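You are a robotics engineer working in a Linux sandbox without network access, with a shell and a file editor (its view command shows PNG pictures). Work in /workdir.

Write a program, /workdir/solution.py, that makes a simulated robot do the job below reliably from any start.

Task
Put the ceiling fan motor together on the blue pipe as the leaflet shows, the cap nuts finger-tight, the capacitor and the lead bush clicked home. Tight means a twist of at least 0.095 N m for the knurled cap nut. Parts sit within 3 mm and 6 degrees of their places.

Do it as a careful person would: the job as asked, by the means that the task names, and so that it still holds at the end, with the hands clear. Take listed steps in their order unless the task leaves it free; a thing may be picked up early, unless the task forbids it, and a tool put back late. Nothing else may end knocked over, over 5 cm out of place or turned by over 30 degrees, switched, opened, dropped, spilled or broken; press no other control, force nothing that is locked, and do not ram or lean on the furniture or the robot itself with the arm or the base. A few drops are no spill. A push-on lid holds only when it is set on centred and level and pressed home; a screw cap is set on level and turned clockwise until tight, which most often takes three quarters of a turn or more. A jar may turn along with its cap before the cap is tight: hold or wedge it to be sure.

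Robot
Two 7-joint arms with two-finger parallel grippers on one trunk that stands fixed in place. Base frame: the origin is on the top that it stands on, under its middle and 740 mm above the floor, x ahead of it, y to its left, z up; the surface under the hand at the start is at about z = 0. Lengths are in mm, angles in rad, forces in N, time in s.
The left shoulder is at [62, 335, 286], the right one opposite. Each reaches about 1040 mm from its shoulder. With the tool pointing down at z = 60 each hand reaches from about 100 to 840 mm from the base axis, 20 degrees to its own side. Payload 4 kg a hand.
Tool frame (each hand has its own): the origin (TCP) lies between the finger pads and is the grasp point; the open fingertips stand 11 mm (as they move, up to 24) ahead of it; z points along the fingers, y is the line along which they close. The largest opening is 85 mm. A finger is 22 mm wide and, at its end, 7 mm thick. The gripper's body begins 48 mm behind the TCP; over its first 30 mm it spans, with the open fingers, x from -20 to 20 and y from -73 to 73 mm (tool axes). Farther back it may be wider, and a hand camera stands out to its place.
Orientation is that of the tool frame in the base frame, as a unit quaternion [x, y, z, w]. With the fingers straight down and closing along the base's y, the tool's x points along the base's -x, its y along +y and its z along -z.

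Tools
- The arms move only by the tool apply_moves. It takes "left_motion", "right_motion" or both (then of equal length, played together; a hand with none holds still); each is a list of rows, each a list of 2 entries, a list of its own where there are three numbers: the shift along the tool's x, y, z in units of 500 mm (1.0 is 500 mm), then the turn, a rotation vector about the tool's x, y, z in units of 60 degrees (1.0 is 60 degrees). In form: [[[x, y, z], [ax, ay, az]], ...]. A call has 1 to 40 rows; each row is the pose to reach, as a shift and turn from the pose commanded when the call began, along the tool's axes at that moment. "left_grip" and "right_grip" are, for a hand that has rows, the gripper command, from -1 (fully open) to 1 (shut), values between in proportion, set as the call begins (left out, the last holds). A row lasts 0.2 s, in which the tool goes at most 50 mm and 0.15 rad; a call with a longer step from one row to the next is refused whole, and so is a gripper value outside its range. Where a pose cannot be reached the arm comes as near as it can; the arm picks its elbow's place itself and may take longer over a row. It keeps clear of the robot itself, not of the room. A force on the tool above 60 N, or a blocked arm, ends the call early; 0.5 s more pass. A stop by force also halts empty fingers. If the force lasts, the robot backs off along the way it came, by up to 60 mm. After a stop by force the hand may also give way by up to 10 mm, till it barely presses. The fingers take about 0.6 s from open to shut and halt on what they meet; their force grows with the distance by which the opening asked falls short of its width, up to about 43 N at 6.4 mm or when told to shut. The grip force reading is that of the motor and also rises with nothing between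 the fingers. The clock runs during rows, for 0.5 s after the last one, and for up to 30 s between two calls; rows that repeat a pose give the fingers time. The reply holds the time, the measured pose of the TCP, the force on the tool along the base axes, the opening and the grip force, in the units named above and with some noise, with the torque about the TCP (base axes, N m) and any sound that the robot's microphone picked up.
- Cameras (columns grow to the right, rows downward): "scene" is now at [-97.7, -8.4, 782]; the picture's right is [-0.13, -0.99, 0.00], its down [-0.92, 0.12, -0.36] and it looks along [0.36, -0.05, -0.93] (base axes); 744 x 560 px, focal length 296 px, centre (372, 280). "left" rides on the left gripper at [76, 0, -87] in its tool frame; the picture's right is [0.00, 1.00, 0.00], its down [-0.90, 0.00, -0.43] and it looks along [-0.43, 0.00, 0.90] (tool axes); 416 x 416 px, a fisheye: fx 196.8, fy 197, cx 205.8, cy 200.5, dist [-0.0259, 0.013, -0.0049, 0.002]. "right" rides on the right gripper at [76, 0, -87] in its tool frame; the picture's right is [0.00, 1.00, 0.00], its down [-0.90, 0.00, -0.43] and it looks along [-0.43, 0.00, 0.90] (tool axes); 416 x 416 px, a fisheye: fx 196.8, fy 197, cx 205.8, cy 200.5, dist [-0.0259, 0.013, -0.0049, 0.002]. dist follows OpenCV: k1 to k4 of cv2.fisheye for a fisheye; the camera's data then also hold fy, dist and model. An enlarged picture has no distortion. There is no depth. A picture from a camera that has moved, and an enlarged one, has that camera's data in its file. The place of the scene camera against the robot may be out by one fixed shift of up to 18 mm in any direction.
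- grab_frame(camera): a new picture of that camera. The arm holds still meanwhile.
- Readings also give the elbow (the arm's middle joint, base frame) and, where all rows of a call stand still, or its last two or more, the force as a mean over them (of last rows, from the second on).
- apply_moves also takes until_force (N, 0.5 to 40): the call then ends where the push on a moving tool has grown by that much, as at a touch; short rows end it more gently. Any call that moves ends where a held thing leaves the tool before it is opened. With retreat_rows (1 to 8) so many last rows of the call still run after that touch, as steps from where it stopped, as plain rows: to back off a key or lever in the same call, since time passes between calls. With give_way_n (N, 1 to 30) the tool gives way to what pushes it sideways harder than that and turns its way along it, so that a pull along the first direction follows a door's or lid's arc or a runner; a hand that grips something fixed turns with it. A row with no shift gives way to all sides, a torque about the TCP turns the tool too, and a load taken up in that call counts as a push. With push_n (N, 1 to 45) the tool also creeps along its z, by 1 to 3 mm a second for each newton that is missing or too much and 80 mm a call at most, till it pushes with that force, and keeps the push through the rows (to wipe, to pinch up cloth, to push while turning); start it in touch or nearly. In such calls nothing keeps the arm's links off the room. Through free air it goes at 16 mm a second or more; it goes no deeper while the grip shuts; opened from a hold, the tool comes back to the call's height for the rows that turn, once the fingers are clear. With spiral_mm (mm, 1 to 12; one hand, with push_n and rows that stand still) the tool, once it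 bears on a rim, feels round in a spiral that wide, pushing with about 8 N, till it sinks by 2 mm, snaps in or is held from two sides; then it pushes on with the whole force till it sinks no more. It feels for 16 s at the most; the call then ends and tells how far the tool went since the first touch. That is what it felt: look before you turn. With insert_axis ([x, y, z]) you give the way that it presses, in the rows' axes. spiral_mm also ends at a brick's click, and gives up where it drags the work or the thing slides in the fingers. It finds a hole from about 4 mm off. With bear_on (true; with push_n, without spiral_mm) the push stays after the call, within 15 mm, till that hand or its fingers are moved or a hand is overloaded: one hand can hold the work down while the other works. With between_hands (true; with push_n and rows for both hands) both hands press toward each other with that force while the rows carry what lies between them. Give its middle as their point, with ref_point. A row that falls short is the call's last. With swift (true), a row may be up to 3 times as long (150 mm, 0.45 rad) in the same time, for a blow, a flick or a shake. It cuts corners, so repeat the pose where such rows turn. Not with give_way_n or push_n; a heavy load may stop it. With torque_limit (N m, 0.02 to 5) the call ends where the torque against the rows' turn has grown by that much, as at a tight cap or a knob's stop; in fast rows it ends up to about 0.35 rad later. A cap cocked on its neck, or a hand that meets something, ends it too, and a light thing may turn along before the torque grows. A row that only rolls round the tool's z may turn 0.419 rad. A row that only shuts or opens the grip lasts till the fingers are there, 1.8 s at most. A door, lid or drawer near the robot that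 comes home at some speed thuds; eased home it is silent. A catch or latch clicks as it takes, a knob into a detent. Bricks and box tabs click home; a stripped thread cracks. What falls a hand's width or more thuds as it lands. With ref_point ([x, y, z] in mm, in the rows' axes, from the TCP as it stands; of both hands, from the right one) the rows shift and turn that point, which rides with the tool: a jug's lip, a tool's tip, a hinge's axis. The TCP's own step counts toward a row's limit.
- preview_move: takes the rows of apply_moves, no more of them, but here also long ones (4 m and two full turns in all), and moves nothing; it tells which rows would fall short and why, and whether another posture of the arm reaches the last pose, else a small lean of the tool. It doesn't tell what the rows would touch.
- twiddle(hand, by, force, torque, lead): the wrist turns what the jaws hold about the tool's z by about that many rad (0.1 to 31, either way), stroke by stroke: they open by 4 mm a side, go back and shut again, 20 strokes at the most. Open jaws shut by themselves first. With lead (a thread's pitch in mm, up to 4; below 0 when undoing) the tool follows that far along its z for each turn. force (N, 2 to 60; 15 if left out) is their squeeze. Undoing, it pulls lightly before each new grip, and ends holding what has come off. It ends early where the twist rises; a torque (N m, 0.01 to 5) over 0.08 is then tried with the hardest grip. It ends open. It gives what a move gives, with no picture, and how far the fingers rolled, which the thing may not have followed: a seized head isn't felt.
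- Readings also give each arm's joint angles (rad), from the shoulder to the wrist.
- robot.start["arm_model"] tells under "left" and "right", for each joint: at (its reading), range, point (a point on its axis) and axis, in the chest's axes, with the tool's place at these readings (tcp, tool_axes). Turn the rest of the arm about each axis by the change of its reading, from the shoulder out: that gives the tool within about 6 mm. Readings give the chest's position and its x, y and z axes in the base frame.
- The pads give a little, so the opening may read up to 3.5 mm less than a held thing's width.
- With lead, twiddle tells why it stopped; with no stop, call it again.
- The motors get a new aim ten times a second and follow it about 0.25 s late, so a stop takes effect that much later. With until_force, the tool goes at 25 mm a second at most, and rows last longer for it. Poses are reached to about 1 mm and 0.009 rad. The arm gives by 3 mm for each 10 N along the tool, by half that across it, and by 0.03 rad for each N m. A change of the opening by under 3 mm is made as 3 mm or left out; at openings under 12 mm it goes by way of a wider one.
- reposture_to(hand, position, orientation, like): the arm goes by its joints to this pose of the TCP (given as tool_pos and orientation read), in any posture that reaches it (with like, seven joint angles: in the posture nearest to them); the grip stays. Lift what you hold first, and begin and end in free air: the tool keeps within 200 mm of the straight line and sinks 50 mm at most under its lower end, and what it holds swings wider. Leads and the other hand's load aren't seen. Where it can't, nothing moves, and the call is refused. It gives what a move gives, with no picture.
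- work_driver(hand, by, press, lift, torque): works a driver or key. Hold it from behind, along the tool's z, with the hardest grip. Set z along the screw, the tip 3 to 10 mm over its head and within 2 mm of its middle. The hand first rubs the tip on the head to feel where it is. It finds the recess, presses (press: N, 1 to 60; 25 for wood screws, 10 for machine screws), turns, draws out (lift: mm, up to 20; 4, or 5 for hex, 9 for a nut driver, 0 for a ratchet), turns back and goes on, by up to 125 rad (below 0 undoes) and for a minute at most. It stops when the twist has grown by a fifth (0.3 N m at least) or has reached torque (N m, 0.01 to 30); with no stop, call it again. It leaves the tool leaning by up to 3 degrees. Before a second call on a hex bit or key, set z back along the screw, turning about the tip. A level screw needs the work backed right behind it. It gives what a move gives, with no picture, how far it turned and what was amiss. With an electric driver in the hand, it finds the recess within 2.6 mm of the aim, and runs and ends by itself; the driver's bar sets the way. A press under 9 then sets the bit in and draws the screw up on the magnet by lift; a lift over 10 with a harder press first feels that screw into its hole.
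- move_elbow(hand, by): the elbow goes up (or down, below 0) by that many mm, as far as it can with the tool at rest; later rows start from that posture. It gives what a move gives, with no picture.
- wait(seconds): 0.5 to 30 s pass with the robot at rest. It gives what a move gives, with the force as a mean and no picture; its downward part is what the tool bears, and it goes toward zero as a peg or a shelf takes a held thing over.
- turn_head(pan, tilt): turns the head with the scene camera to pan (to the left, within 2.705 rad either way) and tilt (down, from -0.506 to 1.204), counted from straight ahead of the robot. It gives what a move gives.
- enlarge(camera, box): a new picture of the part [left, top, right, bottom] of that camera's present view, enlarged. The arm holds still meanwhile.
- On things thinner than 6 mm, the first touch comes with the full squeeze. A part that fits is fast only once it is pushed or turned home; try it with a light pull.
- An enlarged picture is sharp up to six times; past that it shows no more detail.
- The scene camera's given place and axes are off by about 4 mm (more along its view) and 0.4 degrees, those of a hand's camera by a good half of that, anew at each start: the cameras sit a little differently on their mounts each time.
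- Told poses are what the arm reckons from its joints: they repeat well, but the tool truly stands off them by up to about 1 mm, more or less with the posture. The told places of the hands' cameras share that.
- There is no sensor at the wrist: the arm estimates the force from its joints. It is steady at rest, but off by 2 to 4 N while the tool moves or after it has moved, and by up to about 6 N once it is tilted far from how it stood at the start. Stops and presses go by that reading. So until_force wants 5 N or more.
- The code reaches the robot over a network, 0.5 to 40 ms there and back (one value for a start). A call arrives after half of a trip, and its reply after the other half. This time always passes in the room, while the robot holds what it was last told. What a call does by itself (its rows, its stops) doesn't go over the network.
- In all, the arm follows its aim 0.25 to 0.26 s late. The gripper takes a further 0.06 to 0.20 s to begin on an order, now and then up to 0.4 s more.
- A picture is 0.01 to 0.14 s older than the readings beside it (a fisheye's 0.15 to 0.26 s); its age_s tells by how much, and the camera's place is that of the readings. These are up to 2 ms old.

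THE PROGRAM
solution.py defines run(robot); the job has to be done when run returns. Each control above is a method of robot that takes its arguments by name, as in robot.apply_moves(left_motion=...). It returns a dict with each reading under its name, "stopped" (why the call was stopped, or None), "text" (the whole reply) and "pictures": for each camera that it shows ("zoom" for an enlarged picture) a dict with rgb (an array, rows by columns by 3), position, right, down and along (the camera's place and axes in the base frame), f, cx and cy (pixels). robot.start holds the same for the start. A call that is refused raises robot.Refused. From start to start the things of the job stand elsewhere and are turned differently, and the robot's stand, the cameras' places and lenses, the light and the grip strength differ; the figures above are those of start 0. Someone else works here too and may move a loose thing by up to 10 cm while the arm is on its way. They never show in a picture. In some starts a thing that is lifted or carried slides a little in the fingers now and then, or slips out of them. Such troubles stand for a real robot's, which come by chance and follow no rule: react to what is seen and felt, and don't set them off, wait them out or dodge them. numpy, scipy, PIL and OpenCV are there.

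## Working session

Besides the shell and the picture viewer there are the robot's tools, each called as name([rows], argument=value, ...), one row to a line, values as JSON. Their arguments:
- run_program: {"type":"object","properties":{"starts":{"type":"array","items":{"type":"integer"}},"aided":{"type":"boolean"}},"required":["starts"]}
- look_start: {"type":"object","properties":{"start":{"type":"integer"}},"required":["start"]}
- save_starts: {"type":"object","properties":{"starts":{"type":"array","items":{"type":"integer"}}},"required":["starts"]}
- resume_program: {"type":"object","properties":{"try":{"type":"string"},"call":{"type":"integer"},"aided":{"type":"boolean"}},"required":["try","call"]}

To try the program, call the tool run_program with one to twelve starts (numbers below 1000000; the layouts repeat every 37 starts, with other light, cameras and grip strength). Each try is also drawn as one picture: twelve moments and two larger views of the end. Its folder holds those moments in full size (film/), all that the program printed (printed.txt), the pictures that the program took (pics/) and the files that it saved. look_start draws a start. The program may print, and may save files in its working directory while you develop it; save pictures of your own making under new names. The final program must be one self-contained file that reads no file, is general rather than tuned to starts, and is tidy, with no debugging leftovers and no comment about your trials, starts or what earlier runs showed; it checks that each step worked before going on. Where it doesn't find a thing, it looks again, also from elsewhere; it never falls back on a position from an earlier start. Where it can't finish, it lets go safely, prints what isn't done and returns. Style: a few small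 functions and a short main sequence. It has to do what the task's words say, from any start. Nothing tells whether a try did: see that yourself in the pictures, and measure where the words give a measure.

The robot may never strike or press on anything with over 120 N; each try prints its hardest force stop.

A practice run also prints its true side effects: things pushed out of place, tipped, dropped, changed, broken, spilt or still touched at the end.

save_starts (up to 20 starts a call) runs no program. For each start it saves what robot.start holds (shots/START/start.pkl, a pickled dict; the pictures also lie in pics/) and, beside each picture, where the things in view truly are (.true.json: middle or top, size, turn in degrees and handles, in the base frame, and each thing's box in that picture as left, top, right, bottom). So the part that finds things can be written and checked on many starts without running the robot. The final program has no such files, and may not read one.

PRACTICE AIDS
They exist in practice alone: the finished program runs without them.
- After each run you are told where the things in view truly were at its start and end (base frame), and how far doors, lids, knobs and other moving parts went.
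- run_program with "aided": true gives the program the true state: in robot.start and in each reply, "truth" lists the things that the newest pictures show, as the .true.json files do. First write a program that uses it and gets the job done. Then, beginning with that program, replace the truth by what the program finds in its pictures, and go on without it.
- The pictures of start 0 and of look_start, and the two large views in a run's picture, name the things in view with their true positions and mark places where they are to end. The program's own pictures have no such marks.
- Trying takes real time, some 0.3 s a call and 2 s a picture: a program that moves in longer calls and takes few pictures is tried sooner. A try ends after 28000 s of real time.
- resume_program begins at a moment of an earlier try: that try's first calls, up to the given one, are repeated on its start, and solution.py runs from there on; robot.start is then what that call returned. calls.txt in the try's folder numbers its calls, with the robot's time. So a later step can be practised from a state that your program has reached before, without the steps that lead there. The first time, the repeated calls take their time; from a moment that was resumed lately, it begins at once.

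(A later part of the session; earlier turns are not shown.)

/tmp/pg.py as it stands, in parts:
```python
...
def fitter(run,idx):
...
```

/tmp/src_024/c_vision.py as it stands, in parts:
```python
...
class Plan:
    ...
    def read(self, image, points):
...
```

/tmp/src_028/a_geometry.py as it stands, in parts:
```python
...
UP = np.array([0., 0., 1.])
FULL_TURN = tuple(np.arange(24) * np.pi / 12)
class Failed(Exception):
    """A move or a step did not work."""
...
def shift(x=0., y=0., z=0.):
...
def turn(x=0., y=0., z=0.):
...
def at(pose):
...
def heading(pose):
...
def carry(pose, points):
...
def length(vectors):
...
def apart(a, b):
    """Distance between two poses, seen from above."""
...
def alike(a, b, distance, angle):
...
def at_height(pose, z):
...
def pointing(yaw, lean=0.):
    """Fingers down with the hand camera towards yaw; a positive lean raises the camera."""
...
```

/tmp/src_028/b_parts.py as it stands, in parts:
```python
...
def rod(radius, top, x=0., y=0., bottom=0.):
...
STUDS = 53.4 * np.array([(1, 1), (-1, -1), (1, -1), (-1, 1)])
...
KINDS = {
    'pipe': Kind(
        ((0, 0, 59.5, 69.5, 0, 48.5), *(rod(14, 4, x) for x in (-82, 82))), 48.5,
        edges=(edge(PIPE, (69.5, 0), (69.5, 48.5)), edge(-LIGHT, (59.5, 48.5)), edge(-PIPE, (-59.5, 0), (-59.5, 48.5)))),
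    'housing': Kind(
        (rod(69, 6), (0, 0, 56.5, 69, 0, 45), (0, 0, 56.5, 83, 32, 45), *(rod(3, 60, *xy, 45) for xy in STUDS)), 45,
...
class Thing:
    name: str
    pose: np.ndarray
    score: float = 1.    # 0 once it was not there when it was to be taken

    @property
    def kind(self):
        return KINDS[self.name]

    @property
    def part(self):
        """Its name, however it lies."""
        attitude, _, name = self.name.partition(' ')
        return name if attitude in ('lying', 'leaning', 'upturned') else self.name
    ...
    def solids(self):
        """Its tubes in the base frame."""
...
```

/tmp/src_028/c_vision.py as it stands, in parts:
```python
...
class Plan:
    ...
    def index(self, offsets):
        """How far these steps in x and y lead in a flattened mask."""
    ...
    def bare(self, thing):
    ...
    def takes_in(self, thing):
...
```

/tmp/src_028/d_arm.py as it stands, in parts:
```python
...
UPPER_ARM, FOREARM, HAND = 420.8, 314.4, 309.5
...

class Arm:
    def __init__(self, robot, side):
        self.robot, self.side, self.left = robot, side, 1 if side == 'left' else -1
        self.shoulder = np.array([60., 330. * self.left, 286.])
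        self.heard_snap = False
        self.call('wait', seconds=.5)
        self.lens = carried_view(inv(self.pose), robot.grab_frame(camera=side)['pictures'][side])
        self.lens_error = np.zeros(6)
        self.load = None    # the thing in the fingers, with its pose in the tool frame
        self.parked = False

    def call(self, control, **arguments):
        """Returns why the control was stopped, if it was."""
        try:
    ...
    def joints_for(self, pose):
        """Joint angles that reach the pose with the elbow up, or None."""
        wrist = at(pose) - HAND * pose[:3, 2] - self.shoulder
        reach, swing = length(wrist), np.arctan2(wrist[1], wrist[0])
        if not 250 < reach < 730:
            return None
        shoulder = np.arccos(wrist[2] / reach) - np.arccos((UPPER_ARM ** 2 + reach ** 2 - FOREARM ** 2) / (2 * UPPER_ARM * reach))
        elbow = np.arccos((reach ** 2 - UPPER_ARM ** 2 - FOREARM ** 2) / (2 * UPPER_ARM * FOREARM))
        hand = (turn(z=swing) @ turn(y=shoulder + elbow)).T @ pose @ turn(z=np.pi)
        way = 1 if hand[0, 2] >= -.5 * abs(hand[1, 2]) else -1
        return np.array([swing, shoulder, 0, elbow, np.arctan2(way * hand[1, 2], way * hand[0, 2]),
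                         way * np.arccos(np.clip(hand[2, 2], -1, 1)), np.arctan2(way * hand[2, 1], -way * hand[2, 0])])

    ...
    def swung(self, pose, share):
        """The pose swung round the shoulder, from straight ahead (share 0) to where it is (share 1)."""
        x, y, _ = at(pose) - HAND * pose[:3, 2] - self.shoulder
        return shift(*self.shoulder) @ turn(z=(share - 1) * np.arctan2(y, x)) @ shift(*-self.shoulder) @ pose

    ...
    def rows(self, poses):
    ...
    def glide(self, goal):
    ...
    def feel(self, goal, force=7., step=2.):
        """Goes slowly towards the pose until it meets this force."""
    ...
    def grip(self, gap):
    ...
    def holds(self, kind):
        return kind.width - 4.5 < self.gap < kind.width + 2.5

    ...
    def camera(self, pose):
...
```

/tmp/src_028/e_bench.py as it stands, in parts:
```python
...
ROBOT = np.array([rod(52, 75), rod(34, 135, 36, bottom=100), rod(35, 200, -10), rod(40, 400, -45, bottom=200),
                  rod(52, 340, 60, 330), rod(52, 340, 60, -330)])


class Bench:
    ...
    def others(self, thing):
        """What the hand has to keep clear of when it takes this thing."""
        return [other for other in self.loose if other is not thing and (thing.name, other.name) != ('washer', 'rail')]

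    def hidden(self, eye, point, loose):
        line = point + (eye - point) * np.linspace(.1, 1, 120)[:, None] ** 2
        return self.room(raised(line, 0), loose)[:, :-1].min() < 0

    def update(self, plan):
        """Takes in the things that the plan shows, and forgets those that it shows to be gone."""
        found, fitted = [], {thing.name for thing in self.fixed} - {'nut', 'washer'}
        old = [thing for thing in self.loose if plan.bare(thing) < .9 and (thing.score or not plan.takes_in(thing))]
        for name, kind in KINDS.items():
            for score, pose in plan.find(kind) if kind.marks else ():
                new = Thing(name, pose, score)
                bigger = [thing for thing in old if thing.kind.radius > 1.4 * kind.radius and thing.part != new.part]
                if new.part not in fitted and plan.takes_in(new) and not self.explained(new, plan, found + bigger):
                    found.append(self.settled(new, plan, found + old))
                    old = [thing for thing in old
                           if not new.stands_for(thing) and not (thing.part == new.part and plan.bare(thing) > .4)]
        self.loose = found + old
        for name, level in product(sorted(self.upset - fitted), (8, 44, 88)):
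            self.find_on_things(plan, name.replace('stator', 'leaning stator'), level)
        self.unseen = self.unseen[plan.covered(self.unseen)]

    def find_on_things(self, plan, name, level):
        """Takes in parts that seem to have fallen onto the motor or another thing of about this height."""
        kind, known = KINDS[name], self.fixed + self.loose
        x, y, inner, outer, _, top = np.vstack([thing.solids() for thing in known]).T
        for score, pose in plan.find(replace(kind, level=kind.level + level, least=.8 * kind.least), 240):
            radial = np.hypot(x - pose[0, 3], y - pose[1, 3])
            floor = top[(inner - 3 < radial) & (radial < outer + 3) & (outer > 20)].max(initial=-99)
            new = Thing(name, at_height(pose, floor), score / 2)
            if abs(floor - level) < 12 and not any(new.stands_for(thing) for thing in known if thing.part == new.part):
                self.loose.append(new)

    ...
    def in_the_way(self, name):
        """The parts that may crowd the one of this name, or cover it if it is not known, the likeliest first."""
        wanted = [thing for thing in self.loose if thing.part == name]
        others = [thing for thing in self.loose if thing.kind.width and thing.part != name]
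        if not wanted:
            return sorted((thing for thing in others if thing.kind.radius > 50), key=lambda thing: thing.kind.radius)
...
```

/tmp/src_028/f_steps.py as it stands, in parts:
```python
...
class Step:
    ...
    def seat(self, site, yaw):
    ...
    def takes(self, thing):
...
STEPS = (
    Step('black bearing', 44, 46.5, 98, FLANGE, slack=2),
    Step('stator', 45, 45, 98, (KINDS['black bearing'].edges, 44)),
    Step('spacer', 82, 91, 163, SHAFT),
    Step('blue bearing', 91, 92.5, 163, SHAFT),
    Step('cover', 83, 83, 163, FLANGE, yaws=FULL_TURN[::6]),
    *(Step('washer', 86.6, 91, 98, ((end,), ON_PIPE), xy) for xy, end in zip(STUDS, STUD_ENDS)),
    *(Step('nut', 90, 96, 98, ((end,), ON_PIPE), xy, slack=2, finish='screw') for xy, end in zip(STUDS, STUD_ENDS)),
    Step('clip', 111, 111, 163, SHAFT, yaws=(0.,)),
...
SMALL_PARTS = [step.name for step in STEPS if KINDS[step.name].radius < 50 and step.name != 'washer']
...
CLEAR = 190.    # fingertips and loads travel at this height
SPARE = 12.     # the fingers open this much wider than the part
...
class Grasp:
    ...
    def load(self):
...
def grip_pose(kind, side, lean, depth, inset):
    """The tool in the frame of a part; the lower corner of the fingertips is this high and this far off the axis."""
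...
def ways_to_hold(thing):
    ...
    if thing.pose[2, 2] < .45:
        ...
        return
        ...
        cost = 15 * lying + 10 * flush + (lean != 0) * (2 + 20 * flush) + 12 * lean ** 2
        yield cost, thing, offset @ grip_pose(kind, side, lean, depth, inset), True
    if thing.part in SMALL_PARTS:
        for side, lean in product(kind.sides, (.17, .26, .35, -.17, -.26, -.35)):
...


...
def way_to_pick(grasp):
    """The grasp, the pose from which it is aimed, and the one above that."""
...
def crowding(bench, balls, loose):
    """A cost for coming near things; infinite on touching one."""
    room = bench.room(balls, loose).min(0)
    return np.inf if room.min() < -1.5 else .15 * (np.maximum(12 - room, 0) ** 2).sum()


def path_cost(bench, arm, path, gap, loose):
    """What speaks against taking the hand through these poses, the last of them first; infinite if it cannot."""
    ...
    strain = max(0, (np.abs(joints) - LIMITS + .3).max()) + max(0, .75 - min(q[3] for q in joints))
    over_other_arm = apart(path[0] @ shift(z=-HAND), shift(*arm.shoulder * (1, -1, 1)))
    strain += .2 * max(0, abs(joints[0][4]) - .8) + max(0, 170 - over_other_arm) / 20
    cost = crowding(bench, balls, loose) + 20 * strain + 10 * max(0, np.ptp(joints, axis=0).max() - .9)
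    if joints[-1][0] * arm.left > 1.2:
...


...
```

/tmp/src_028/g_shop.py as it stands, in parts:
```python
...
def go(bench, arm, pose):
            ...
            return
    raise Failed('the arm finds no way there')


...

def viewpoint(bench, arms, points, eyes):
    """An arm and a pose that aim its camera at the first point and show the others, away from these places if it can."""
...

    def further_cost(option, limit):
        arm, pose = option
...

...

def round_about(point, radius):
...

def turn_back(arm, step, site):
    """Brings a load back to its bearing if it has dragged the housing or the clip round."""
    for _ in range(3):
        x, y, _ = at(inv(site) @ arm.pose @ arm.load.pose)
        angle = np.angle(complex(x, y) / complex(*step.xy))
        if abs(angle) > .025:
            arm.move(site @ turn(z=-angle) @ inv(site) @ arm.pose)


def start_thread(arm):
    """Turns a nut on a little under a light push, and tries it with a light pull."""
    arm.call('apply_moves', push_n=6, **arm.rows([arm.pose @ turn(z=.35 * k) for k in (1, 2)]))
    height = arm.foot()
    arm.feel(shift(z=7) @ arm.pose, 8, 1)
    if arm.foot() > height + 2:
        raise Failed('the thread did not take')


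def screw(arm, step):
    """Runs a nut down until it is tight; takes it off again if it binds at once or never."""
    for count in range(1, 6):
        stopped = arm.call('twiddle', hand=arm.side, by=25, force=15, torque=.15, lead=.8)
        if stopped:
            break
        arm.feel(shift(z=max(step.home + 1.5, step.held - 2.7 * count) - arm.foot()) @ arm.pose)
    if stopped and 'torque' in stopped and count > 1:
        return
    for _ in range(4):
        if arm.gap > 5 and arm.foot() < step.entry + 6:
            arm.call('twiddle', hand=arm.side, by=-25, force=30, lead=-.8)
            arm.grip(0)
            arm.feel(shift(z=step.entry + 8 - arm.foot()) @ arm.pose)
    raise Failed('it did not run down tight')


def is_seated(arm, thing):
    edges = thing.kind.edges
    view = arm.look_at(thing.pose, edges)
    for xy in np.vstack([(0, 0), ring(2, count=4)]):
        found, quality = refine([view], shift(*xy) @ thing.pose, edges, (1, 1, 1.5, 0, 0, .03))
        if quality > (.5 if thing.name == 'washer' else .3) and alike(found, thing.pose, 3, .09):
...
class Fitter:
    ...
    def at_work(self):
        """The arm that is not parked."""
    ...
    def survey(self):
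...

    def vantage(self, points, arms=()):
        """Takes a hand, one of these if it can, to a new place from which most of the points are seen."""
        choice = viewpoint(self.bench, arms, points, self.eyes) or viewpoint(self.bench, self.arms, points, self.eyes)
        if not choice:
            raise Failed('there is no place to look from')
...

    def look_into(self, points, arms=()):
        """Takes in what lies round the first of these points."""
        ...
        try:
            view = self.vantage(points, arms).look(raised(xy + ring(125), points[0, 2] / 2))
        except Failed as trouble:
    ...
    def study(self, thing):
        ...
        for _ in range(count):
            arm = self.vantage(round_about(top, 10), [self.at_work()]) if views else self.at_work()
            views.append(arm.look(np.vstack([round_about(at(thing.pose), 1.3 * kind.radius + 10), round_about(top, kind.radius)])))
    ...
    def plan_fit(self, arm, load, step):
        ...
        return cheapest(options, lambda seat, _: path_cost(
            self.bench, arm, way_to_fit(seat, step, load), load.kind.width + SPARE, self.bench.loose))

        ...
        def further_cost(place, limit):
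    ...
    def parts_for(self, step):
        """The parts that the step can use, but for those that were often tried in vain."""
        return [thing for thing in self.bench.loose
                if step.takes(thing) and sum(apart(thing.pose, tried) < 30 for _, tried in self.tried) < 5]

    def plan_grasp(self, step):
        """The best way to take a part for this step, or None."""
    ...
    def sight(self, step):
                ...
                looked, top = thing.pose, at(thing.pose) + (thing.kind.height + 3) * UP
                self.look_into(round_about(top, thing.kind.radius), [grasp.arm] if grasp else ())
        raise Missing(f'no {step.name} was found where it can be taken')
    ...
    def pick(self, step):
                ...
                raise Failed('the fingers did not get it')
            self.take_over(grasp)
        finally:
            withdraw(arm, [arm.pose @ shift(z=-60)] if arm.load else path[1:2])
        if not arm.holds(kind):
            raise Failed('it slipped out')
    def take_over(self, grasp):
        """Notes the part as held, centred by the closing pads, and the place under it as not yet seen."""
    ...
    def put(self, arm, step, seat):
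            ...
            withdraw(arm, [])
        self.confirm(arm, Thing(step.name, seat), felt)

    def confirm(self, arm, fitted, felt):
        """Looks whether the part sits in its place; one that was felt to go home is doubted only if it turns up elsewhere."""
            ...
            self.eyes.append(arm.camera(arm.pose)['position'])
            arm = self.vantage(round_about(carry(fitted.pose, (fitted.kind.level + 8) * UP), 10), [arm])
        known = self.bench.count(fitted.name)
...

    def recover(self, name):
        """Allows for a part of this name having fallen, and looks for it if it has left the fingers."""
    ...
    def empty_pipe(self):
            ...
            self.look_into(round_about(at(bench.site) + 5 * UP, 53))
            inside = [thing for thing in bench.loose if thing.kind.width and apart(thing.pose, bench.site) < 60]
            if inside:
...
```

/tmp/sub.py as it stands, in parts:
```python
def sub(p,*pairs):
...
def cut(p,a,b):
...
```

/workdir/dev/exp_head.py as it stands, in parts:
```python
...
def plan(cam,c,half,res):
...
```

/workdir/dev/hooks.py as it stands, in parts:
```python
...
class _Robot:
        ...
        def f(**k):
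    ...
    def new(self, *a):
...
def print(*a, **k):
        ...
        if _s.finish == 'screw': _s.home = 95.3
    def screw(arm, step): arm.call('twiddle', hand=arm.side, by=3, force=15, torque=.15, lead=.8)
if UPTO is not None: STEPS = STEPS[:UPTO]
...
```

```bash
cd /workdir; cat > /tmp/e1.py <<'E'
exec(open('/tmp/sub.py').read())
sub('b_parts.py',
("""    score: float = 1.    # 0 once it was not there when it was to be taken
""","""    score: float = 1.          # 0 once it was not there when it was to be taken
    suspected: bool = False    # it only seems to lie on another thing
"""))
sub('d_arm.py',
("""        self.parked = False

    def call""","""        self.parked = False
        self.refused = []   # places of the wrist to which no way was found

    def call"""),
("""class Arm:
""","""def wrist_of(pose):
    return at(pose) - HAND * pose[:3, 2]


class Arm:
"""),
("wrist = at(pose) - HAND * pose[:3, 2] - self.shoulder","wrist = wrist_of(pose) - self.shoulder"),
("x, y, _ = at(pose) - HAND * pose[:3, 2] - self.shoulder","x, y, _ = wrist_of(pose) - self.shoulder"),
("kind.width - 4.5 < self.gap","kind.width - 3.6 < self.gap"))
sub('e_bench.py',
("""rod(52, 340, 60, -330)])
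""","""rod(52, 340, 60, -330)])
MAST = np.array([-70., 0.])    # it carries the head
"""),
("""        return [other for other in self.loose if other is not thing and (thing.name, other.name) != ('washer', 'rail')]
""","""        return [other for other in self.loose
                if other is not thing and not other.suspected and (thing.name, other.name) != ('washer', 'rail')]

    def fitted(self):
        \"\"\"The names of the parts of which no more are needed.\"\"\"
        names = [thing.name for thing in self.fixed]
        return {name for name in names if name not in ('nut', 'washer') or names.count(name) == len(STUDS)}

    def is_fixed(self, thing):
        return any(other.name == thing.name and apart(other.pose, thing.pose) < 8 for other in self.fixed)
"""),
("""        found, fitted = [], {thing.name for thing in self.fixed} - {'nut', 'washer'}
        old = [thing for thing in self.loose if plan.bare(thing) < .9 and (thing.score or not plan.takes_in(thing))]
""","""        found, fitted = [], self.fitted()
        old = [thing for thing in self.loose
               if thing.part not in fitted and plan.bare(thing) < .9 and (thing.score or not plan.takes_in(thing))]
"""),
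("""                bigger = [thing for thing in old if thing.kind.radius > 1.4 * kind.radius and thing.part != new.part]
""","""                bigger = [thing for thing in old if thing.part != new.part and not thing.suspected
                          and (thing.kind.radius > 1.4 * kind.radius or thing.name == 'housing')]
"""),
("new = Thing(name, at_height(pose, floor), score / 2)","new = Thing(name, at_height(pose, floor), score / 2, suspected=True)"),
("""        kind, known = KINDS[name], self.fixed + self.loose
        x, y, inner, outer, _, top = np.vstack([thing.solids() for thing in known]).T
""","""        kind, known = KINDS[name], self.fixed + self.loose
        x, y, inner, outer, _, top = np.vstack([thing.solids() for thing in known if not thing.suspected]).T
"""),
("others = [thing for thing in self.loose if thing.kind.width and thing.part != name]","others = [thing for thing in self.loose if thing.kind.width and thing.part != name and not thing.suspected]"))
sub('f_steps.py',
("xy, slack=2, finish='screw')","xy, slack=8, finish='screw')"),
("""        yield cost, thing, offset @ grip_pose(kind, side, lean, depth, inset), True
""","""        if not astride or abs(lean) < .6:
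            yield cost, thing, offset @ grip_pose(kind, side, lean, depth, inset), True
"""),
("""    \"\"\"A cost for coming near things; infinite on touching one.\"\"\"
    room = bench.room(balls, loose).min(0)
""","""    \"\"\"A cost for coming near things; infinite on touching one, or where the robot would shy from itself.\"\"\"
    room = bench.room(balls, loose).min(0)
    room[:len(ROBOT)] -= 8
"""),
(cut('f_steps.py',"    over_other_arm = ","    cost = crowding"),
"""    wrist = wrist_of(path[0])[:2]
    strain += .2 * max(0, abs(joints[0][4]) - .8) + max(0, 170 - length(wrist - arm.shoulder[:2] * (1, -1))) / 20
    strain += max(0, 105 - length(np.linspace(arm.shoulder[:2], wrist, 40) - MAST).min()) / 20
    strain += 1.5 * sum(length(wrist_of(path[-1]) - place) < 70 for place in arm.refused)
"""))
sub('g_shop.py',
("""    raise Failed('the arm finds no way there')
""","""    arm.refused.append(wrist_of(pose))
    raise Failed('the arm finds no way there')
"""),
(cut('g_shop.py',"def viewpoint(","    def further_cost(option"),
'''def viewpoint(bench, arms, points, eyes, favourite):
    """An arm and a pose that aim its camera at the first point and show the others, away from these places if it can."""
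    options = []
    for arm, yaw, lean in product(arms, FULL_TURN[::2], (0, -.35, .245, .7)):
        tool = shift(z=CLEAR + 25) @ pointing(yaw, lean)
        eye, sight = arm.camera(tool)['position'], tool[:3, :3] @ (-.15, 0, 1)
        pose = shift(*(points[0] - eye - sight * (points[0, 2] - eye[2]) / sight[2])) @ tool
        nearness = sum(length(arm.camera(pose)['position'] - used) < 110 for used in eyes)
        options.append((6 * lean ** 2 + 10 * nearness + 30 * (arm is not favourite), (arm, pose)))

'''),
(cut('g_shop.py',"def turn_back(","def is_seated("),
'''def turn_back(arm, step, site):
    """Brings a load back to its bearing if it has dragged the housing or the clip round."""
    for _ in range(3):
        x, y, _ = at(inv(site) @ arm.pose @ arm.load.pose)
        angle = np.angle(complex(x, y) / complex(*step.xy))
        if abs(angle) > .025:
            arm.grip(0)
            arm.glide(site @ turn(z=-angle) @ inv(site) @ arm.pose)


def start_thread(arm, step):
    """Turns a nut on a little under a light push, and tries it with a light pull."""
    arm.call('apply_moves', push_n=6, **arm.rows([arm.pose @ turn(z=.35 * k) for k in (1, 2)]))
    pushed = arm.pose
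    arm.feel(shift(z=7) @ pushed, 8, 1)
    if not alike(arm.pose, pushed, 2.2, .1) or not arm.holds(arm.load.kind):
        take_off(arm, step)
        raise Failed('the thread did not take')


def screw(arm, step, site):
    """Runs a nut down until it is tight; takes it off again if it binds at once or never."""
    kind, nut = arm.load.kind, arm.pose @ arm.load.pose
    arm.load.pose = inv(grip_pose(kind, 0, 0, kind.grip, 0))
    for count in range(5):
        foot = max(step.home + 1.5, step.held - 2.7 * count)
        tool = shift(*at(nut)[:2], foot) @ turn(z=heading(arm.pose)) @ inv(arm.load.pose)
        if count or not alike(arm.pose, tool, 2, .04):
            arm.grip(kind.width + 8)
            arm.feel(tool)
        stopped = arm.call('twiddle', hand=arm.side, by=25, force=15, torque=.15, lead=.8)
        turn_back(arm, step, site)
        nut = arm.pose @ arm.load.pose
        if stopped:
            break
    if not (stopped and 'torque' in stopped and count):
        take_off(arm, step)
        raise Failed('it did not run down tight')


def take_off(arm, step):
    """Lifts a nut clear of the studs, and unscrews it as long as it holds on."""
    for _ in range(5):
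        arm.grip(0)
        arm.feel(shift(z=max(3, step.entry + 8 - arm.foot())) @ arm.pose, 8, 1)
        if arm.foot() > step.entry + 6 or not arm.holds(arm.load.kind):
            return
        arm.call('twiddle', hand=arm.side, by=-25, force=30, lead=-.8)
    arm.grip(arm.load.kind.width + SPARE)


'''),
("""    def vantage(self, points, arms=()):
        \"\"\"Takes a hand, one of these if it can, to a new place from which most of the points are seen.\"\"\"
        choice = viewpoint(self.bench, arms, points, self.eyes) or viewpoint(self.bench, self.arms, points, self.eyes)
""","""    def vantage(self, points, favourite):
        \"\"\"Takes a hand, this one if it can, to a new place from which most of the points are seen.\"\"\"
        choice = viewpoint(self.bench, self.arms, points, self.eyes, favourite)
"""),
("def look_into(self, points, arms=()):","def look_into(self, points, favourite=None):"),
("self.vantage(points, arms).look","self.vantage(points, favourite).look"),
("self.vantage(round_about(top, 10), [self.at_work()])","self.vantage(round_about(top, 10), self.at_work())"),
("[grasp.arm] if grasp else ())","grasp and grasp.arm)"),
("10), [arm])","10), arm)"),
("load.kind.width + SPARE, self.bench.loose))","load.kind.width + SPARE, self.bench.others(load)))"),
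("""        return [thing for thing in self.bench.loose
                if step.takes(thing) and sum(apart(thing.pose, tried) < 30 for _, tried in self.tried) < 5]
""","""        return [thing for thing in self.bench.loose if step.takes(thing) and not self.bench.is_fixed(thing)
                and sum(apart(thing.pose, tried) < 30 for _, tried in self.tried) < 6]
"""),
("""            self.take_over(grasp)
""","""            self.take_over(grasp)
            if step.finish == 'screw' and arm.foot() > step.home - 10:
                take_off(arm, step)
"""),
("""                start_thread(arm)
                self.chances = 0
                screw(arm, step)
            elif any(step.xy):
                turn_back(arm, step, site)
""","""                start_thread(arm, step)
                self.chances = 0
                screw(arm, step, site)
            if any(step.xy):
                turn_back(arm, step, site)
"""),
("self.confirm(arm, Thing(step.name, seat), felt)","self.confirm(arm, Thing(step.name, seat), felt, bool(step.finish))"),
(cut('g_shop.py',"    def confirm(","    def recover("),
'''    def confirm(self, arm, fitted, felt, fast):
        """Looks whether the part sits in its place; one that was felt to go home is doubted only if it turns up elsewhere."""
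        for _ in range(3):
            if is_seated(arm, fitted):
                return self.bench.fixed.append(fitted)
            self.eyes.append(arm.camera(arm.pose)['position'])
            arm = self.vantage(round_about(carry(fitted.pose, (fitted.kind.level + 8) * UP), 10), arm)
        if not fast:
            known = self.bench.count(fitted.name)
            if not felt:
                self.bench.upset.add(fitted.name)
            self.survey()
            if not felt or self.bench.count(fitted.name) > known:
                raise Failed('it is not to be seen in its place')
        print(f'{fitted.name}: it was felt to go home, but the pictures do not bear that out')
        self.bench.fixed.append(fitted)

'''),
("if thing.kind.width and apart(thing.pose, bench.site) < 60]","if thing.part in SMALL_PARTS and apart(thing.pose, bench.site) < 60]"))
E
python3 /tmp/e1.py; sed -i 's/def screw(arm, step): arm.call/def screw(arm, step, site): arm.call/' dev/hooks.py; sed -i 's/a.parked=True;/a.parked=True; a.refused=[];/' /tmp/pg.py; sed -i 's/7),\[\])/7),[],None)/' /tmp/t1.py; ./build.sh final; python3 /tmp/t1.py; cat dev/fake.py | head -90
```

```text
1710 solution.py
[('rest', array([ 327., -103.,    0.])), ('rail', array([171., 348.,   0.])), ('clip', array([ 493., -237.,    0.])), ('lying capacitor', array([ 249., -274.,    0.])), ('bush', array([  53., -250.,    0.])), ('nut', array([-51., 382.,   0.])), ('nut', array([113., 389.,   0.]))] [[-141.73 -520.53]
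 [ 688.83  709.11]]
left tool [-54.06 387.89  29.96] lean 30 yaw 120 firm True flush False
[[2.36, 0.68, 0.0, 2.44, 0.25, 0.54, 0.01], [2.33, 0.52, 0.0, 2.33, 0.16, 0.81, 0.09], [2.33, 0.16, 0.0, 2.15, 0.12, 1.34, 0.18]] 11.882365369351588
left tool [-56.21 372.32  28.7 ] lean 43 yaw -120 firm True flush False
[[-2.58, 0.85, 0.0, 2.46, -0.59, 0.61, 0.14], [-2.51, 0.69, 0.0, 2.35, -0.38, 0.85, -0.06], [-2.51, 0.25, 0.0, 2.23, -0.29, 1.37, -0.26]] 9.170993327383414
left tool [-47.76 392.71  28.7 ] lean 43 yaw 75 firm True flush False
[[1.77, 0.84, 0.0, 2.43, 0.54, 0.63, -0.1], [1.71, 0.69, 0.0, 2.32, 0.35, 0.87, 0.07], [1.71, 0.27, 0.0, 2.2, 0.27, 1.39, 0.25]] 12.122976456396605
exec(open('/workdir/dev/lib.py').read())
import io, contextlib, traceback
RealPlan=Plan
class Refused(Exception): pass
def truth_things(truth):
    out=[]
    for t in truth:
        n=NAMES.get(t['name']) or {'stator rest':'rest'}.get(t['name'])
        if not n: continue
        c=np.array(t['centre']); y=np.radians(t['yaw'])
        if n=='clip': p=shift(*c[:2])@turn(z=y)@shift(-19)
        elif n=='stator': n='leaning stator'; p=shift(*c[:2])
        elif n=='washer': p=shift(*c[:2])@turn(z=y)
        elif n=='housing': continue
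        else: p=shift(*c[:2])@turn(z=y)
        out.append(Thing(n,p))
    W=[t for t in out if t.name=='washer']
    if W: out.append(Thing('rail',shift(*np.mean([at(w.pose) for w in W],0))@turn(z=heading(W[0].pose))))
    return out
class FakeRobot:
    Refused=Refused
    def __init__(s,start,world):
        s.st=pickle.load(open(f'/workdir/shots/{start}/start.pkl','rb')); s.world=world; s.log=[]; s.pose={}; s.gap={}; s.lens={}
        for a in 'left','right':
            p=shift(*s.st[a+'_tool_pos']); p[:3,:3]=Rotation.from_quat(s.st[a+'_orientation']).as_matrix(); s.pose[a]=p; s.gap[a]=85.
            s.lens[a]=carried_view(inv(p),s.st['pictures'][a])
    def reply(s,stopped=None,text='',**k):
        r={'stopped':stopped,'text':text,**k}
        for a in s.pose:
            r[a+'_tool_pos']=at(s.pose[a]).copy(); r[a+'_orientation']=Rotation.from_matrix(s.pose[a][:3,:3]).as_quat(); r[a+'_finger_gap']=s.gap[a]
        return r
    def step_width(s): return KINDS[s.step.name].width+2
    def wait(s,seconds): return s.reply()
    def turn_head(s,pan,tilt): return s.reply()
    def view(s,camera): return s.st['pictures']['scene'] if camera=='scene' else carried_view(s.pose[camera],s.lens[camera])
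    def grab_frame(s,camera): s.log.append('pic'); return {'pictures':{camera:s.view(camera)}}
    def enlarge(s,camera,box):
        s.log.append('pic')
        assert box[2]>box[0]+5 and box[3]>box[1]+5, box
        return {'pictures':{'zoom':s.view(camera)}}
    def reposture_to(s,hand,position,orientation,like=None):
        p=shift(*position); p[:3,:3]=Rotation.from_quat(orientation).as_matrix(); s.pose[hand]=p; s.log.append('jump'); return s.reply()
    def preview_move(s,**k): return {'text':'every row is in reach'}
    def twiddle(s,hand,by,force,lead,torque=None):
        s.turns=getattr(s,'turns',0)+1; s.pose[hand]=shift(z=-1.5)@s.pose[hand]; s.gap[hand]=20; return s.reply(None if s.turns%3 else 'the twist at the wrist rose to the torque asked for')
    def apply_moves(s,until_force=None,push_n=None,spiral_mm=None,insert_axis=None,**k):
        a='left' if 'left_motion' in k else 'right'; rows=k[a+'_motion']; assert 1<=len(rows)<=40; s.log.append('move')
        prev=np.eye(4)
        for sh,ro in rows:
            c=shift(*np.array(sh)*500)@turn(*np.array(ro)*np.pi/3); d=inv(prev)@c; prev=c
            assert length(at(d))<=50 and length(spin(d))<=(.419 if abs(spin(d)[:2]).max()+length(at(d))<1e-6 else .15),(at(d),spin(d))
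        s.pose[a]=s.pose[a]@(np.eye(4) if until_force==8 and 6.5<length(at(c))<7.5 else c); text=''
        arm=next((x for x in s.fitter.arms if x.side==a),None)
        if until_force and arm.load:
            floor=(s.step.held if s.gap[a]<s.step_width() else 0) if apart(s.pose[a]@arm.load.pose,s.fitter.bench.site)<90 else 0
            if until_force>10: floor=s.step.home; text='heard: snap'
            foot=(s.pose[a]@arm.load.pose)[2,3]
            if foot<floor: s.pose[a]=shift(z=floor-foot)@s.pose[a]
        if a+'_grip' in k:
            assert -1<=k[a+'_grip']<=1
            s.gap[a]=(1-k[a+'_grip'])/2*85
            if s.gap[a]<1:
                near=min((t for t in s.world if t.name not in('rail','rest')),key=lambda t:apart(t.pose,s.pose[a])+100*(not t.name.endswith(s.step.name)))
                s.world.remove(near); s.gap[a]=near.kind.width-1.5
            elif arm.load and apart(s.pose[a]@arm.load.pose,s.fitter.bench.housing.pose)>90:
                p=s.pose[a]@arm.load.pose; s.world.append(Thing(arm.load.name,shift(*at(p)[:2])@turn(z=heading(p))))
        return s.reply(text=text)
def trial(start):
    global Plan, tumbled, shows_dark_end, refine, fit, turned_to_studs, tilted_stator
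    d=pickle.load(open(f'/workdir/runs/015_start{start}/data.pkl','rb')); t0=time.time()
    real=RealPlan(d['tiles']+[d['cam']],(-200,-750),(1000,800)); world=truth_things(d['truth']); rb=FakeRobot(start,world); out=[]
    world+=[Thing(n,shift(x,y)) for n,x,y in {0:[('nut',300,-41)],9:[('spacer',395,88)]}.get(start,[])]
    class FakePlan(RealPlan):
        def __init__(s,views,low,high): s.eye,s.low,s.high=views[0]['position'],np.array(low),np.array(high)
        def share_at(s,colour,thing,points): return (colour=="seen")*(abs(at(thing.pose)[:2]-(s.low+s.high)/2).max()<170-thing.kind.radius)
        def covered(s,places): return np.ones(len(places),bool)
        def slide(s,xy,a,b): return xy
        def table(s): return real.table()
        def clearance(s,p): return real.clearance(p)
        def find(s,kind,around=80):
            if kind is LEAFLET: return real.find(kind)
            return [(.9,t.pose.copy()) for t in world if t.kind is kind and t.name!='housing' and (abs(at(t.pose)[:2]-(s.low+s.high)/2)<140).all()]
    Plan=FakePlan
    shows_dark_end=lambda *a:True
    tumbled=lambda views,thing:thing.pose
    refine=lambda views,pose,*a:(pose,.9)
    fit=lambda model,spread,reach:(model(np.zeros(len(spread))) and np.zeros(len(spread)),.9)
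    turned_to_studs=lambda views,pose,*a:pose@turn(z=.1)
    tilted_stator=lambda views,pose:pose@turn(.3 if start==9 else 0)
    class F(Fitter):Traceback (most recent call last):
  File "/tmp/e1.py", line 76, in <module>
    sub('g_shop.py',
    ~~~^^^^^^^^^^^^^
    ("""    raise Failed('the arm finds no way there')
    ^^^^^^^^^^^^^^^^^^^^^^^^^^^^^^^^^^^^^^^^^^^^^^^^^^
    ...<121 lines>...
    '''),
    ^^^^^
    ("if thing.kind.width and apart(thing.pose, bench.site) < 60]","if thing.part in SMALL_PARTS and apart(thing.pose, bench.site) < 60]"))
    ^^^^^^^^^^^^^^^^^^^^^^^^^^^^^^^^^^^^^^^^^^^^^^^^^^^^^^^^^^^^^^^^^^^^^^^^^^^^^^^^^^^^^^^^^^^^^^^^^^^^^^^^^^^^^^^^^^^^^^^^^^^^^^^^^^^^^^^
  File "<string>", line 4, in sub
AssertionError: ('/workdir/src/g_shop.py', '    def confirm(self, arm, fitted, felt):\n        """Looks whether the part sits in its place; one that was felt to go home is doubted only if it turns up elsewhere."""\n        for _ in range(3):\n            if is_seated(arm, fitted):\n                return self.bench.fixed.append(fitted)\n            self.eyes.append(arm.camera(arm.pose)[\'position\'])\n            arm = self.vantage(round_about(carry(fitted.pose, (fitted.kind.level + 8) * UP), 10), [arm])\n        known = self.bench.count(fitted.name)\n        if not felt:\n            self.bench.upset.add(fitted.name)\n        self.survey()\n        if not felt or self.bench.count(fitted.name) > known:\n            raise Failed(\'it is not to be seen in its place\')\n        print(f\'{fitted.name}: it was felt to go home, but the pictures do not bear that out\')\n        self.bench.fixed.append(fitted)\n\n', 0)
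Traceback (most recent call last):
  File "/tmp/t1.py", line 10, in <module>
    v=viewpoint(f.bench,f.arms,round_about(at(t.pose)+18*UP,7),[],None); print(v and (at(v[1]),v[0].joints_for(v[1]).round(2).tolist()))
TypeError: viewpoint() takes 4 positional arguments but 5 were given
```

```bash
cd /workdir; python3 - <<'E'
s=open('/tmp/e1.py').read()
s="exec(open('/tmp/sub.py').read())\n"+s[s.index("sub('g_shop.py',"):].replace('("10), [arm])","10), arm)"),\n','')
exec(s)
E
./build.sh final; python3 /tmp/t1.py; sed -n 90,140p dev/fake.py
```

```text
1730 solution.py
[('rest', array([ 327., -103.,    0.])), ('rail', array([171., 348.,   0.])), ('clip', array([ 493., -237.,    0.])), ('lying capacitor', array([ 249., -274.,    0.])), ('bush', array([  53., -250.,    0.])), ('nut', array([-51., 382.,   0.])), ('nut', array([113., 389.,   0.]))] [[-141.73 -520.53]
 [ 688.83  709.11]]
left tool [-54.06 387.89  29.96] lean 30 yaw 120 firm True flush False
[[2.36, 0.68, 0.0, 2.44, 0.25, 0.54, 0.01], [2.33, 0.52, 0.0, 2.33, 0.16, 0.81, 0.09], [2.33, 0.16, 0.0, 2.15, 0.12, 1.34, 0.18]] 11.882365369351588
left tool [-56.21 372.32  28.7 ] lean 43 yaw -120 firm True flush False
[[-2.58, 0.85, 0.0, 2.46, -0.59, 0.61, 0.14], [-2.51, 0.69, 0.0, 2.35, -0.38, 0.85, -0.06], [-2.51, 0.25, 0.0, 2.23, -0.29, 1.37, -0.26]] 9.170993327383414
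left tool [-47.76 392.71  28.7 ] lean 43 yaw 75 firm True flush False
[[1.77, 0.84, 0.0, 2.43, 0.54, 0.63, -0.1], [1.71, 0.69, 0.0, 2.32, 0.35, 0.87, 0.07], [1.71, 0.27, 0.0, 2.2, 0.27, 1.39, 0.25]] 12.122976456396605
(array([-91.38, 311.1 , 215.  ]), [-2.72, -0.11, 0.0, 2.32, -0.16, 1.13, 2.59])
[array([206., 286., 215.]), array([-91., 311., 215.])] 0
[array([330., 120., 340.]), array([206., 286., 215.]), array([-91., 311., 215.])] 0
[array([-91., 311., 305.]), array([-91., 311., 215.])] 8.41416385482168
[array([330., 330., 430.]), array([-91., 311., 305.]), array([-91., 311., 215.])] 14.136614585319165
    class F(Fitter):
        def table_plan(s):
            for arm in s.arms: park(s.bench,arm)
            s.head=d['cam']; out.append('SURVEY'); return real
        def look_into(s,p,arms=()):
            super().look_into(p,arms); a=s.at_work(); arms or out.append('look %d,%d %s(%d,%d)'%(*p[0,:2],a.side[0],*at(a.pose)[:2]))
        def handle(s,step): rb.step=step; super().handle(step)
        def take_over(s,g):
            out.append(f'{g.arm.side[0]} pick {g.thing.name} lean {np.degrees(np.arccos(-g.pose[2,2])):.0f}'+' EDGE'*(not g.firm)+' swing %.1f'%g.arm.joints_for(g.pose)[0]); super().take_over(g)
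        def set_down(s,arm): super().set_down(arm); out.append('set down %s'%at(s.bench.loose[-1].pose)[:2].round())
    f=F(rb); rb.fitter=f; lines=[]
    try:
        f.prepare(); world.append(Thing('housing',f.bench.housing.pose)); lines.append(f'== {start} prepare {time.time()-t0:.0f}s jumps {rb.log.count("jump")} unseen {len(f.bench.unseen)} '+', '.join(t.name+('' if any(w.name==t.name and apart(w.pose,t.pose)<35 for w in world) else '(FALSE %d,%d)'%tuple(at(t.pose)[:2])) for t in f.bench.loose if not any(w.name==t.name and apart(w.pose,t.pose)<35 for w in world))+' missing: '+', '.join(w.name for w in world if w.name!='housing' and not any(w.name==t.name and apart(w.pose,t.pose)<35 for t in f.bench.loose)))
        out.clear(); t1=time.time(); f.take_stock(); lines.append(f'  stock {time.time()-t1:5.1f}s '+'; '.join(out))
        for step in STEPS:
            if not any(w.name.endswith(step.name) for w in world): lines.append('  (no %s)'%step.name); continue
            rb.step=step; t1=time.time(); out.clear(); rb.log.clear(); buf=io.StringIO()
            try:
                with contextlib.redirect_stdout(buf): f.install(step)
            finally: lines.append(f'  {step.name:14s}{time.time()-t1:5.1f}s j{rb.log.count("jump")} m{rb.log.count("move")} p{rb.log.count("pic")} '+'; '.join(out)[:200]+' '+buf.getvalue().replace('\n',' / ')[:200])
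        f.stand_clear()
    except Exception: lines.append(traceback.format_exc()[-600:]+str(out))
    return '\n'.join(lines)
if __name__=='__main__':
    from multiprocessing import Pool
    for l in Pool(2).imap(trial,[int(a) for a in sys.argv[1:]]): print(l,flush=True)
```

```bash
cd /workdir; cat > /tmp/t2.py <<'E'
exec(open('/tmp/pg.py').read().split("if __name__")[0])
import glob,re
runs={}
for p in sorted(glob.glob('/workdir/runs/02[2-8]*/states.pkl')):
    r=p.split('/')[-2]
    if 0 in pickle.load(open(p,'rb')): runs[int(r.split('start')[1])%37]=r
def one(l):
    try: f=fitter(runs[l],0)
    except Exception as e: return f'{l} {e}'
    out=[]; b=f.bench
    for t in b.loose:
        if t.name=='leaning stator': t.name='stator'
    for step in STEPS:
        g=f.plan_grasp(step)
        if g is None: out.append(f'{step.name}:'+('NONE '+str([at(t.pose)[:2].round().tolist() for t in f.parts_for(step)]) if f.parts_for(step) else 'unknown'))
        else:
            c=path_cost(b,g.arm,way_to_pick(g),g.gap,b.others(g.thing)); lean=np.degrees(np.arccos(-g.pose[2,2]))
            if c>22 or (step.name=='washer' and g.flush) or not g.firm or (lean>25 and step.name!='capacitor'):
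                out.append(f'{step.name}:{g.arm.side[0]} {at(g.pose)[:2].round()} lean {lean:.0f} cost {c:.0f} swing {g.arm.joints_for(g.pose)[0]:.1f}'+' flush'*int(g.flush)+' EDGE'*(not g.firm))
            b.loose.remove(g.thing)
        b.fixed.append(Thing(step.name,step.seat(b.site,0)))
    return f'{l} {runs[l]}: '+'; '.join(out)
from multiprocessing import Pool
for s in Pool(2).imap(one,sorted(runs)): print(s,flush=True)
E
OMP_NUM_THREADS=1 timeout 560 python3 /tmp/t2.py; ls -d runs/015* | tr '\n' ' '
```

```text
0 028_start37: nut:l [154. 421.] lean 30 cost 7 swing 0.6
2 022_start39: spacer:unknown
3 023_start3: 
4 022_start41: 
5 022_start42: 
6 028_start43: spacer:r [ 222. -465.] lean 30 cost 3 swing -0.7; blue bearing:l [ 94. -42.] lean 30 cost 3 swing -1.4
7 028_start44: 
8 022_start45: spacer:unknown
9 028_start46: 
11 023_start11: 
12 028_start49: nut:unknown
13 028_start50: washer:r [179. 368.] lean 20 cost 3 swing 1.3 flush; washer:r [175. 404.] lean 30 cost 3 swing 1.2 flush; nut:l [121. 397.] lean 43 cost 7 swing 0.8; nut:l [-54. 388.] lean 30 cost 12 swing 2.4
14 022_start14: 
15 022_start15: 
16 028_start53: spacer:r [470.  11.] lean 30 cost 18 swing 1.0; washer:l [807.  65.] lean 30 cost 3 swing -0.4; clip:l [ 532. -157.] lean 43 cost 4 swing -1.1
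18 023_start18: 
19 023_start19: 
20 024_start20: 
21 024_start21: 
22 028_start59: black bearing:unknown; washer:r [181. 335.] lean 30 cost 4 swing 1.3; washer:r [172. 381.] lean 20 cost 3 swing 1.3 flush; nut:r [104. 253.] lean 30 cost 5 swing 1.3; bush:l [  71. -243.] lean 43 cost 11 swing -1.5
23 024_start23: 
24 024_start24: 
25 024_start25: 
27 024_start27: washer:l [247. 491.] lean 30 cost 3 swing 1.1; washer:r [253. 437.] lean 30 cost 3 swing 1.2
28 028_start65: 
29 028_start66: black bearing:unknown; washer:r [225.  89.] lean 0 cost 14 swing 1.2 flush; washer:r [258. 159.] lean 0 cost 13 swing 1.2 flush; washer:NONE [[241.0, 123.0]]
30 028_start67: 
31 024_start31: 
runs/015_start0 runs/015_start1 runs/015_start12 runs/015_start13 runs/015_start16 runs/015_start17 runs/015_start3 runs/015_start4 runs/015_start5 runs/015_start6 runs/015_start7 runs/015_start9 
```

```bash
cd /workdir; grep -E "sight|TROUBLE" runs/028_start66/log.txt | cut -c1-170; grep ' update ' runs/028_start66/log.txt | sed -n '2,3p;12p' | cut -c1-500; OMP_NUM_THREADS=1 timeout 400 python3 dev/fake.py 13 9 2>&1 | cut -c1-260
```

```text
  85    209 sight right housing [335.6 -3.4 38.4 | tilt 0.4 yaw -90.3] tool [335.6 -3.6 67.6 | tilt 0.4 yaw 14.7]
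 108    251 sight right nut [364.6 -15.4 0.0 | tilt 0.0 yaw 0.0] tool [360.0 -14.2 30.0 | tilt 20.1 yaw 165.0]
 146    343 sight right housing [603.3 -447.7 -0.0 | tilt 0.2 yaw -90.3] tool [603.3 -447.6 29.2 | tilt 0.2 yaw 44.7]
 226    509 TROUBLE stator: the arm finds no way there
 231    522 sight left stator [239.4 -187.7 0.4 | tilt 0.1 yaw 0.0] tool [239.3 -187.6 98.6 | tilt 0.1 yaw -45.0]
 261    577 sight left black bearing [215.0 -172.5 0.0 | tilt 0.0 yaw 0.0] tool [215.0 -172.5 27.3 | tilt 0.0 yaw -150.0]
 288    623 sight left stator [352.3 476.1 -1.2 | tilt 0.2 yaw 0.0] tool [352.2 476.3 97.0 | tilt 0.2 yaw 105.0]
 312    661 sight left spacer [399.9 -89.7 0.0 | tilt 0.0 yaw 0.0] tool [402.8 -92.5 27.5 | tilt 9.7 yaw -45.0]
 336    702 sight left blue bearing [126.7 -126.0 0.0 | tilt 0.0 yaw 0.0] tool [126.7 -126.0 25.0 | tilt 0.0 yaw 0.0]
 361    736 sight left cover [466.3 310.2 0.0 | tilt 0.0 yaw -5.8] tool [466.3 310.2 34.8 | tilt 0.0 yaw -5.8]
 387    783 sight right washer [257.1 160.1 15.0 | tilt 0.0 yaw 64.2] tool [257.1 160.1 36.7 | tilt 0.0 yaw 64.2]
 411    814 sight right washer [274.5 195.5 15.0 | tilt 0.0 yaw 64.1] tool [274.5 195.5 36.7 | tilt 0.0 yaw 64.1]
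 435    845 sight right washer [240.3 123.0 15.0 | tilt 0.0 yaw 64.1] tool [240.3 123.0 36.7 | tilt 0.0 yaw 64.1]
 461    878 sight right washer [223.5 87.1 15.0 | tilt 0.0 yaw 64.0] tool [225.3 90.7 38.2 | tilt 9.7 yaw 64.0]
 487    908 sight right nut [476.3 -36.6 0.0 | tilt 0.0 yaw 0.0] tool [476.3 -36.6 27.7 | tilt 0.0 yaw 30.0]
 518   1125 sight right nut [402.8 178.5 0.0 | tilt 0.0 yaw 0.0] tool [402.8 178.5 27.7 | tilt 0.0 yaw 45.0]
 549   1331 sight right nut [501.0 142.5 0.0 | tilt 0.0 yaw 0.0] tool [501.0 142.5 27.7 | tilt 0.0 yaw 180.0]
 580   1553 sight right nut [240.6 5.2 0.0 | tilt 0.0 yaw 0.0] tool [235.9 6.5 30.0 | tilt 20.1 yaw -15.0]
 599   1586 sight right nut [427.6 127.2 0.0 | tilt 0.0 yaw 0.0] tool [427.6 127.2 27.7 | tilt 0.0 yaw -15.0]
 630   1791 sight right clip [476.5 -397.4 0.0 | tilt 0.0 yaw 150.0] tool [476.5 -397.4 27.0 | tilt 0.0 yaw -50.0]
 654   1826 sight right capacitor [439.9 -171.6 13.5 | tilt 90.0 yaw -118.4] tool [424.8 -199.6 30.0 | tilt 25.3 yaw -118.4]
 674   1876 sight right capacitor [301.4 278.0 0.0 | tilt 0.0 yaw 0.0] tool [301.4 278.0 49.7 | tilt 0.0 yaw 75.0]
 699   1912 sight right bush [192.0 -22.3 0.0 | tilt 0.0 yaw 0.0] tool [192.0 -22.3 27.1 | tilt 0.0 yaw 60.0]
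  54    119 update spacer 400,-89 83; nut 501,138 99; nut 474,-40 95; cover 468,313 100; leaning stator 236,-185 71; rail 250,143 100; rest 342,-161 98; clip 473,-397 88; lying capacitor 427,-190 52; blue bearing 126,-123 82; bush 191,-22 99; nut 240,5 91; washer 224,87 99; washer 275,196 99; washer 241,123 99; washer 258,159 99
  56    124 update leaning stator 295,101 42; nut 502,140 99; nut 475,-39 98; washer 276,193 99; spacer 400,-89 83; cover 468,313 100; leaning stator 236,-185 71; rail 250,143 100; rest 342,-161 98; clip 473,-397 88; lying capacitor 427,-190 52; blue bearing 126,-123 82; bush 191,-22 99; nut 240,5 91; washer 224,87 99; washer 241,123 99; washer 258,159 99
  78    195 update blue bearing 125,-124 92; bush 190,-23 99; nut 240,4 98; washer 223,85 99; leaning stator 239,-189 89; rest 343,-165 97; lying capacitor 425,-191 95; nut 478,-39 83; spacer 394,-91 86; leaning stator 295,101 42; nut 502,140 99; washer 276,193 99; cover 468,313 100; rail 250,143 100; clip 473,-397 88; washer 241,123 99; washer 258,159 99
housing: the fingers did not get it
housing: the fingers did not get it
housing: the fingers did not get it
housing: the fingers did not get it
== 13 prepare 3s jumps 18 unseen 809 rest(FALSE 308,-106) missing: washer, nut
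  stock   0.3s look 337,123 r(309,107); look 117,373 r(292,272)
  black bearing   1.5s j2 m15 p5 r pick black bearing lean 0 swing 1.1 
  stator          1.2s j7 m14 p7 l pick stator lean 0 swing -1.3 
  spacer          1.2s j3 m15 p5 l pick spacer lean 0 swing -1.0 
  blue bearing    0.9s j3 m15 p5 l pick blue bearing lean 0 swing -1.3 
  cover           0.8s j3 m15 p6 l pick cover lean 10 swing -0.2 
  washer          0.7s j6 m15 p5 r pick washer lean 10 swing 1.3 
  washer          0.6s j3 m15 p5 r pick washer lean 20 swing 1.3 
  washer          1.2s j3 m16 p5 r pick washer lean 20 swing 1.3 
  washer          1.0s j3 m16 p5 r pick washer lean 30 swing 1.2 
  nut             3.3s j6 m19 p5 l pick nut lean 0 swing 0.4 
  nut             4.9s j6 m32 p7 l pick nut lean 43 swing 0.9; set down [ 392. -147.]; l pick nut lean 0 swing -1.0 
  nut             5.2s j7 m32 p7 l pick nut lean 43 swing -2.5; set down [392. -72.]; l pick nut lean 0 swing -0.9 
  nut             4.5s j8 m32 p7 r pick nut lean 20 EDGE swing 1.6; set down [392. -47.]; r pick nut lean 0 swing 0.7 
  clip            0.2s j3 m15 p5 r pick clip lean 10 swing 0.2 
  capacitor       2.9s j14 m39 p8 l pick lying capacitor lean 0 swing -1.3; set down [417. 403.]; l pick lying capacitor lean 25 swing -0.2; set down [ 317. -247.]; l pick capacitor lean 0 swing -1.2 
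  bush            2.6s j5 m28 p7 l pick bush lean 20 swing -1.7; set down [392. -72.]; l pick bush lean 0 swing -0.9 
== 9 prepare 3s jumps 18 unseen 855  missing: black bearing, spacer
kdir/src/g_shop.py", line 573, in install
    self.handle(step)
    ~~~~~~~~~~~^^^^^^
  File "/workdir/dev/fake.py", line 96, in handle
    def handle(s,step): rb.step=step; super().handle(step)
                                      ~~~~~~~~~~~~~~^^^^^^
  File "/workdir/src/g_shop.py", line 540, in handle
    self.pick(step)
    ~~~~~~~~~^^^^^^
  File "/workdir/src/g_shop.py", line 411, in pick
    grasp = self.sight(step)
  File "/workdir/src/g_shop.py", line 406, in sight
    raise Missing(f'no {step.name} was found where it can be taken')
Missing: no housing was found where it can be taken
['look 459,114 r(433,98)', 'look 139,374 r(180,303)', 'look 409,-55 r(409,-86)', 'look 209,474 r(310,300)', 'look 409,174 r(409,143)', 'look 519,104 r(475,104)', 'look 449,54 r(488,32)', 'look 99,514 l(138,536)', 'look 189,584 l(227,562)', 'look 529,84 l(568,1
```

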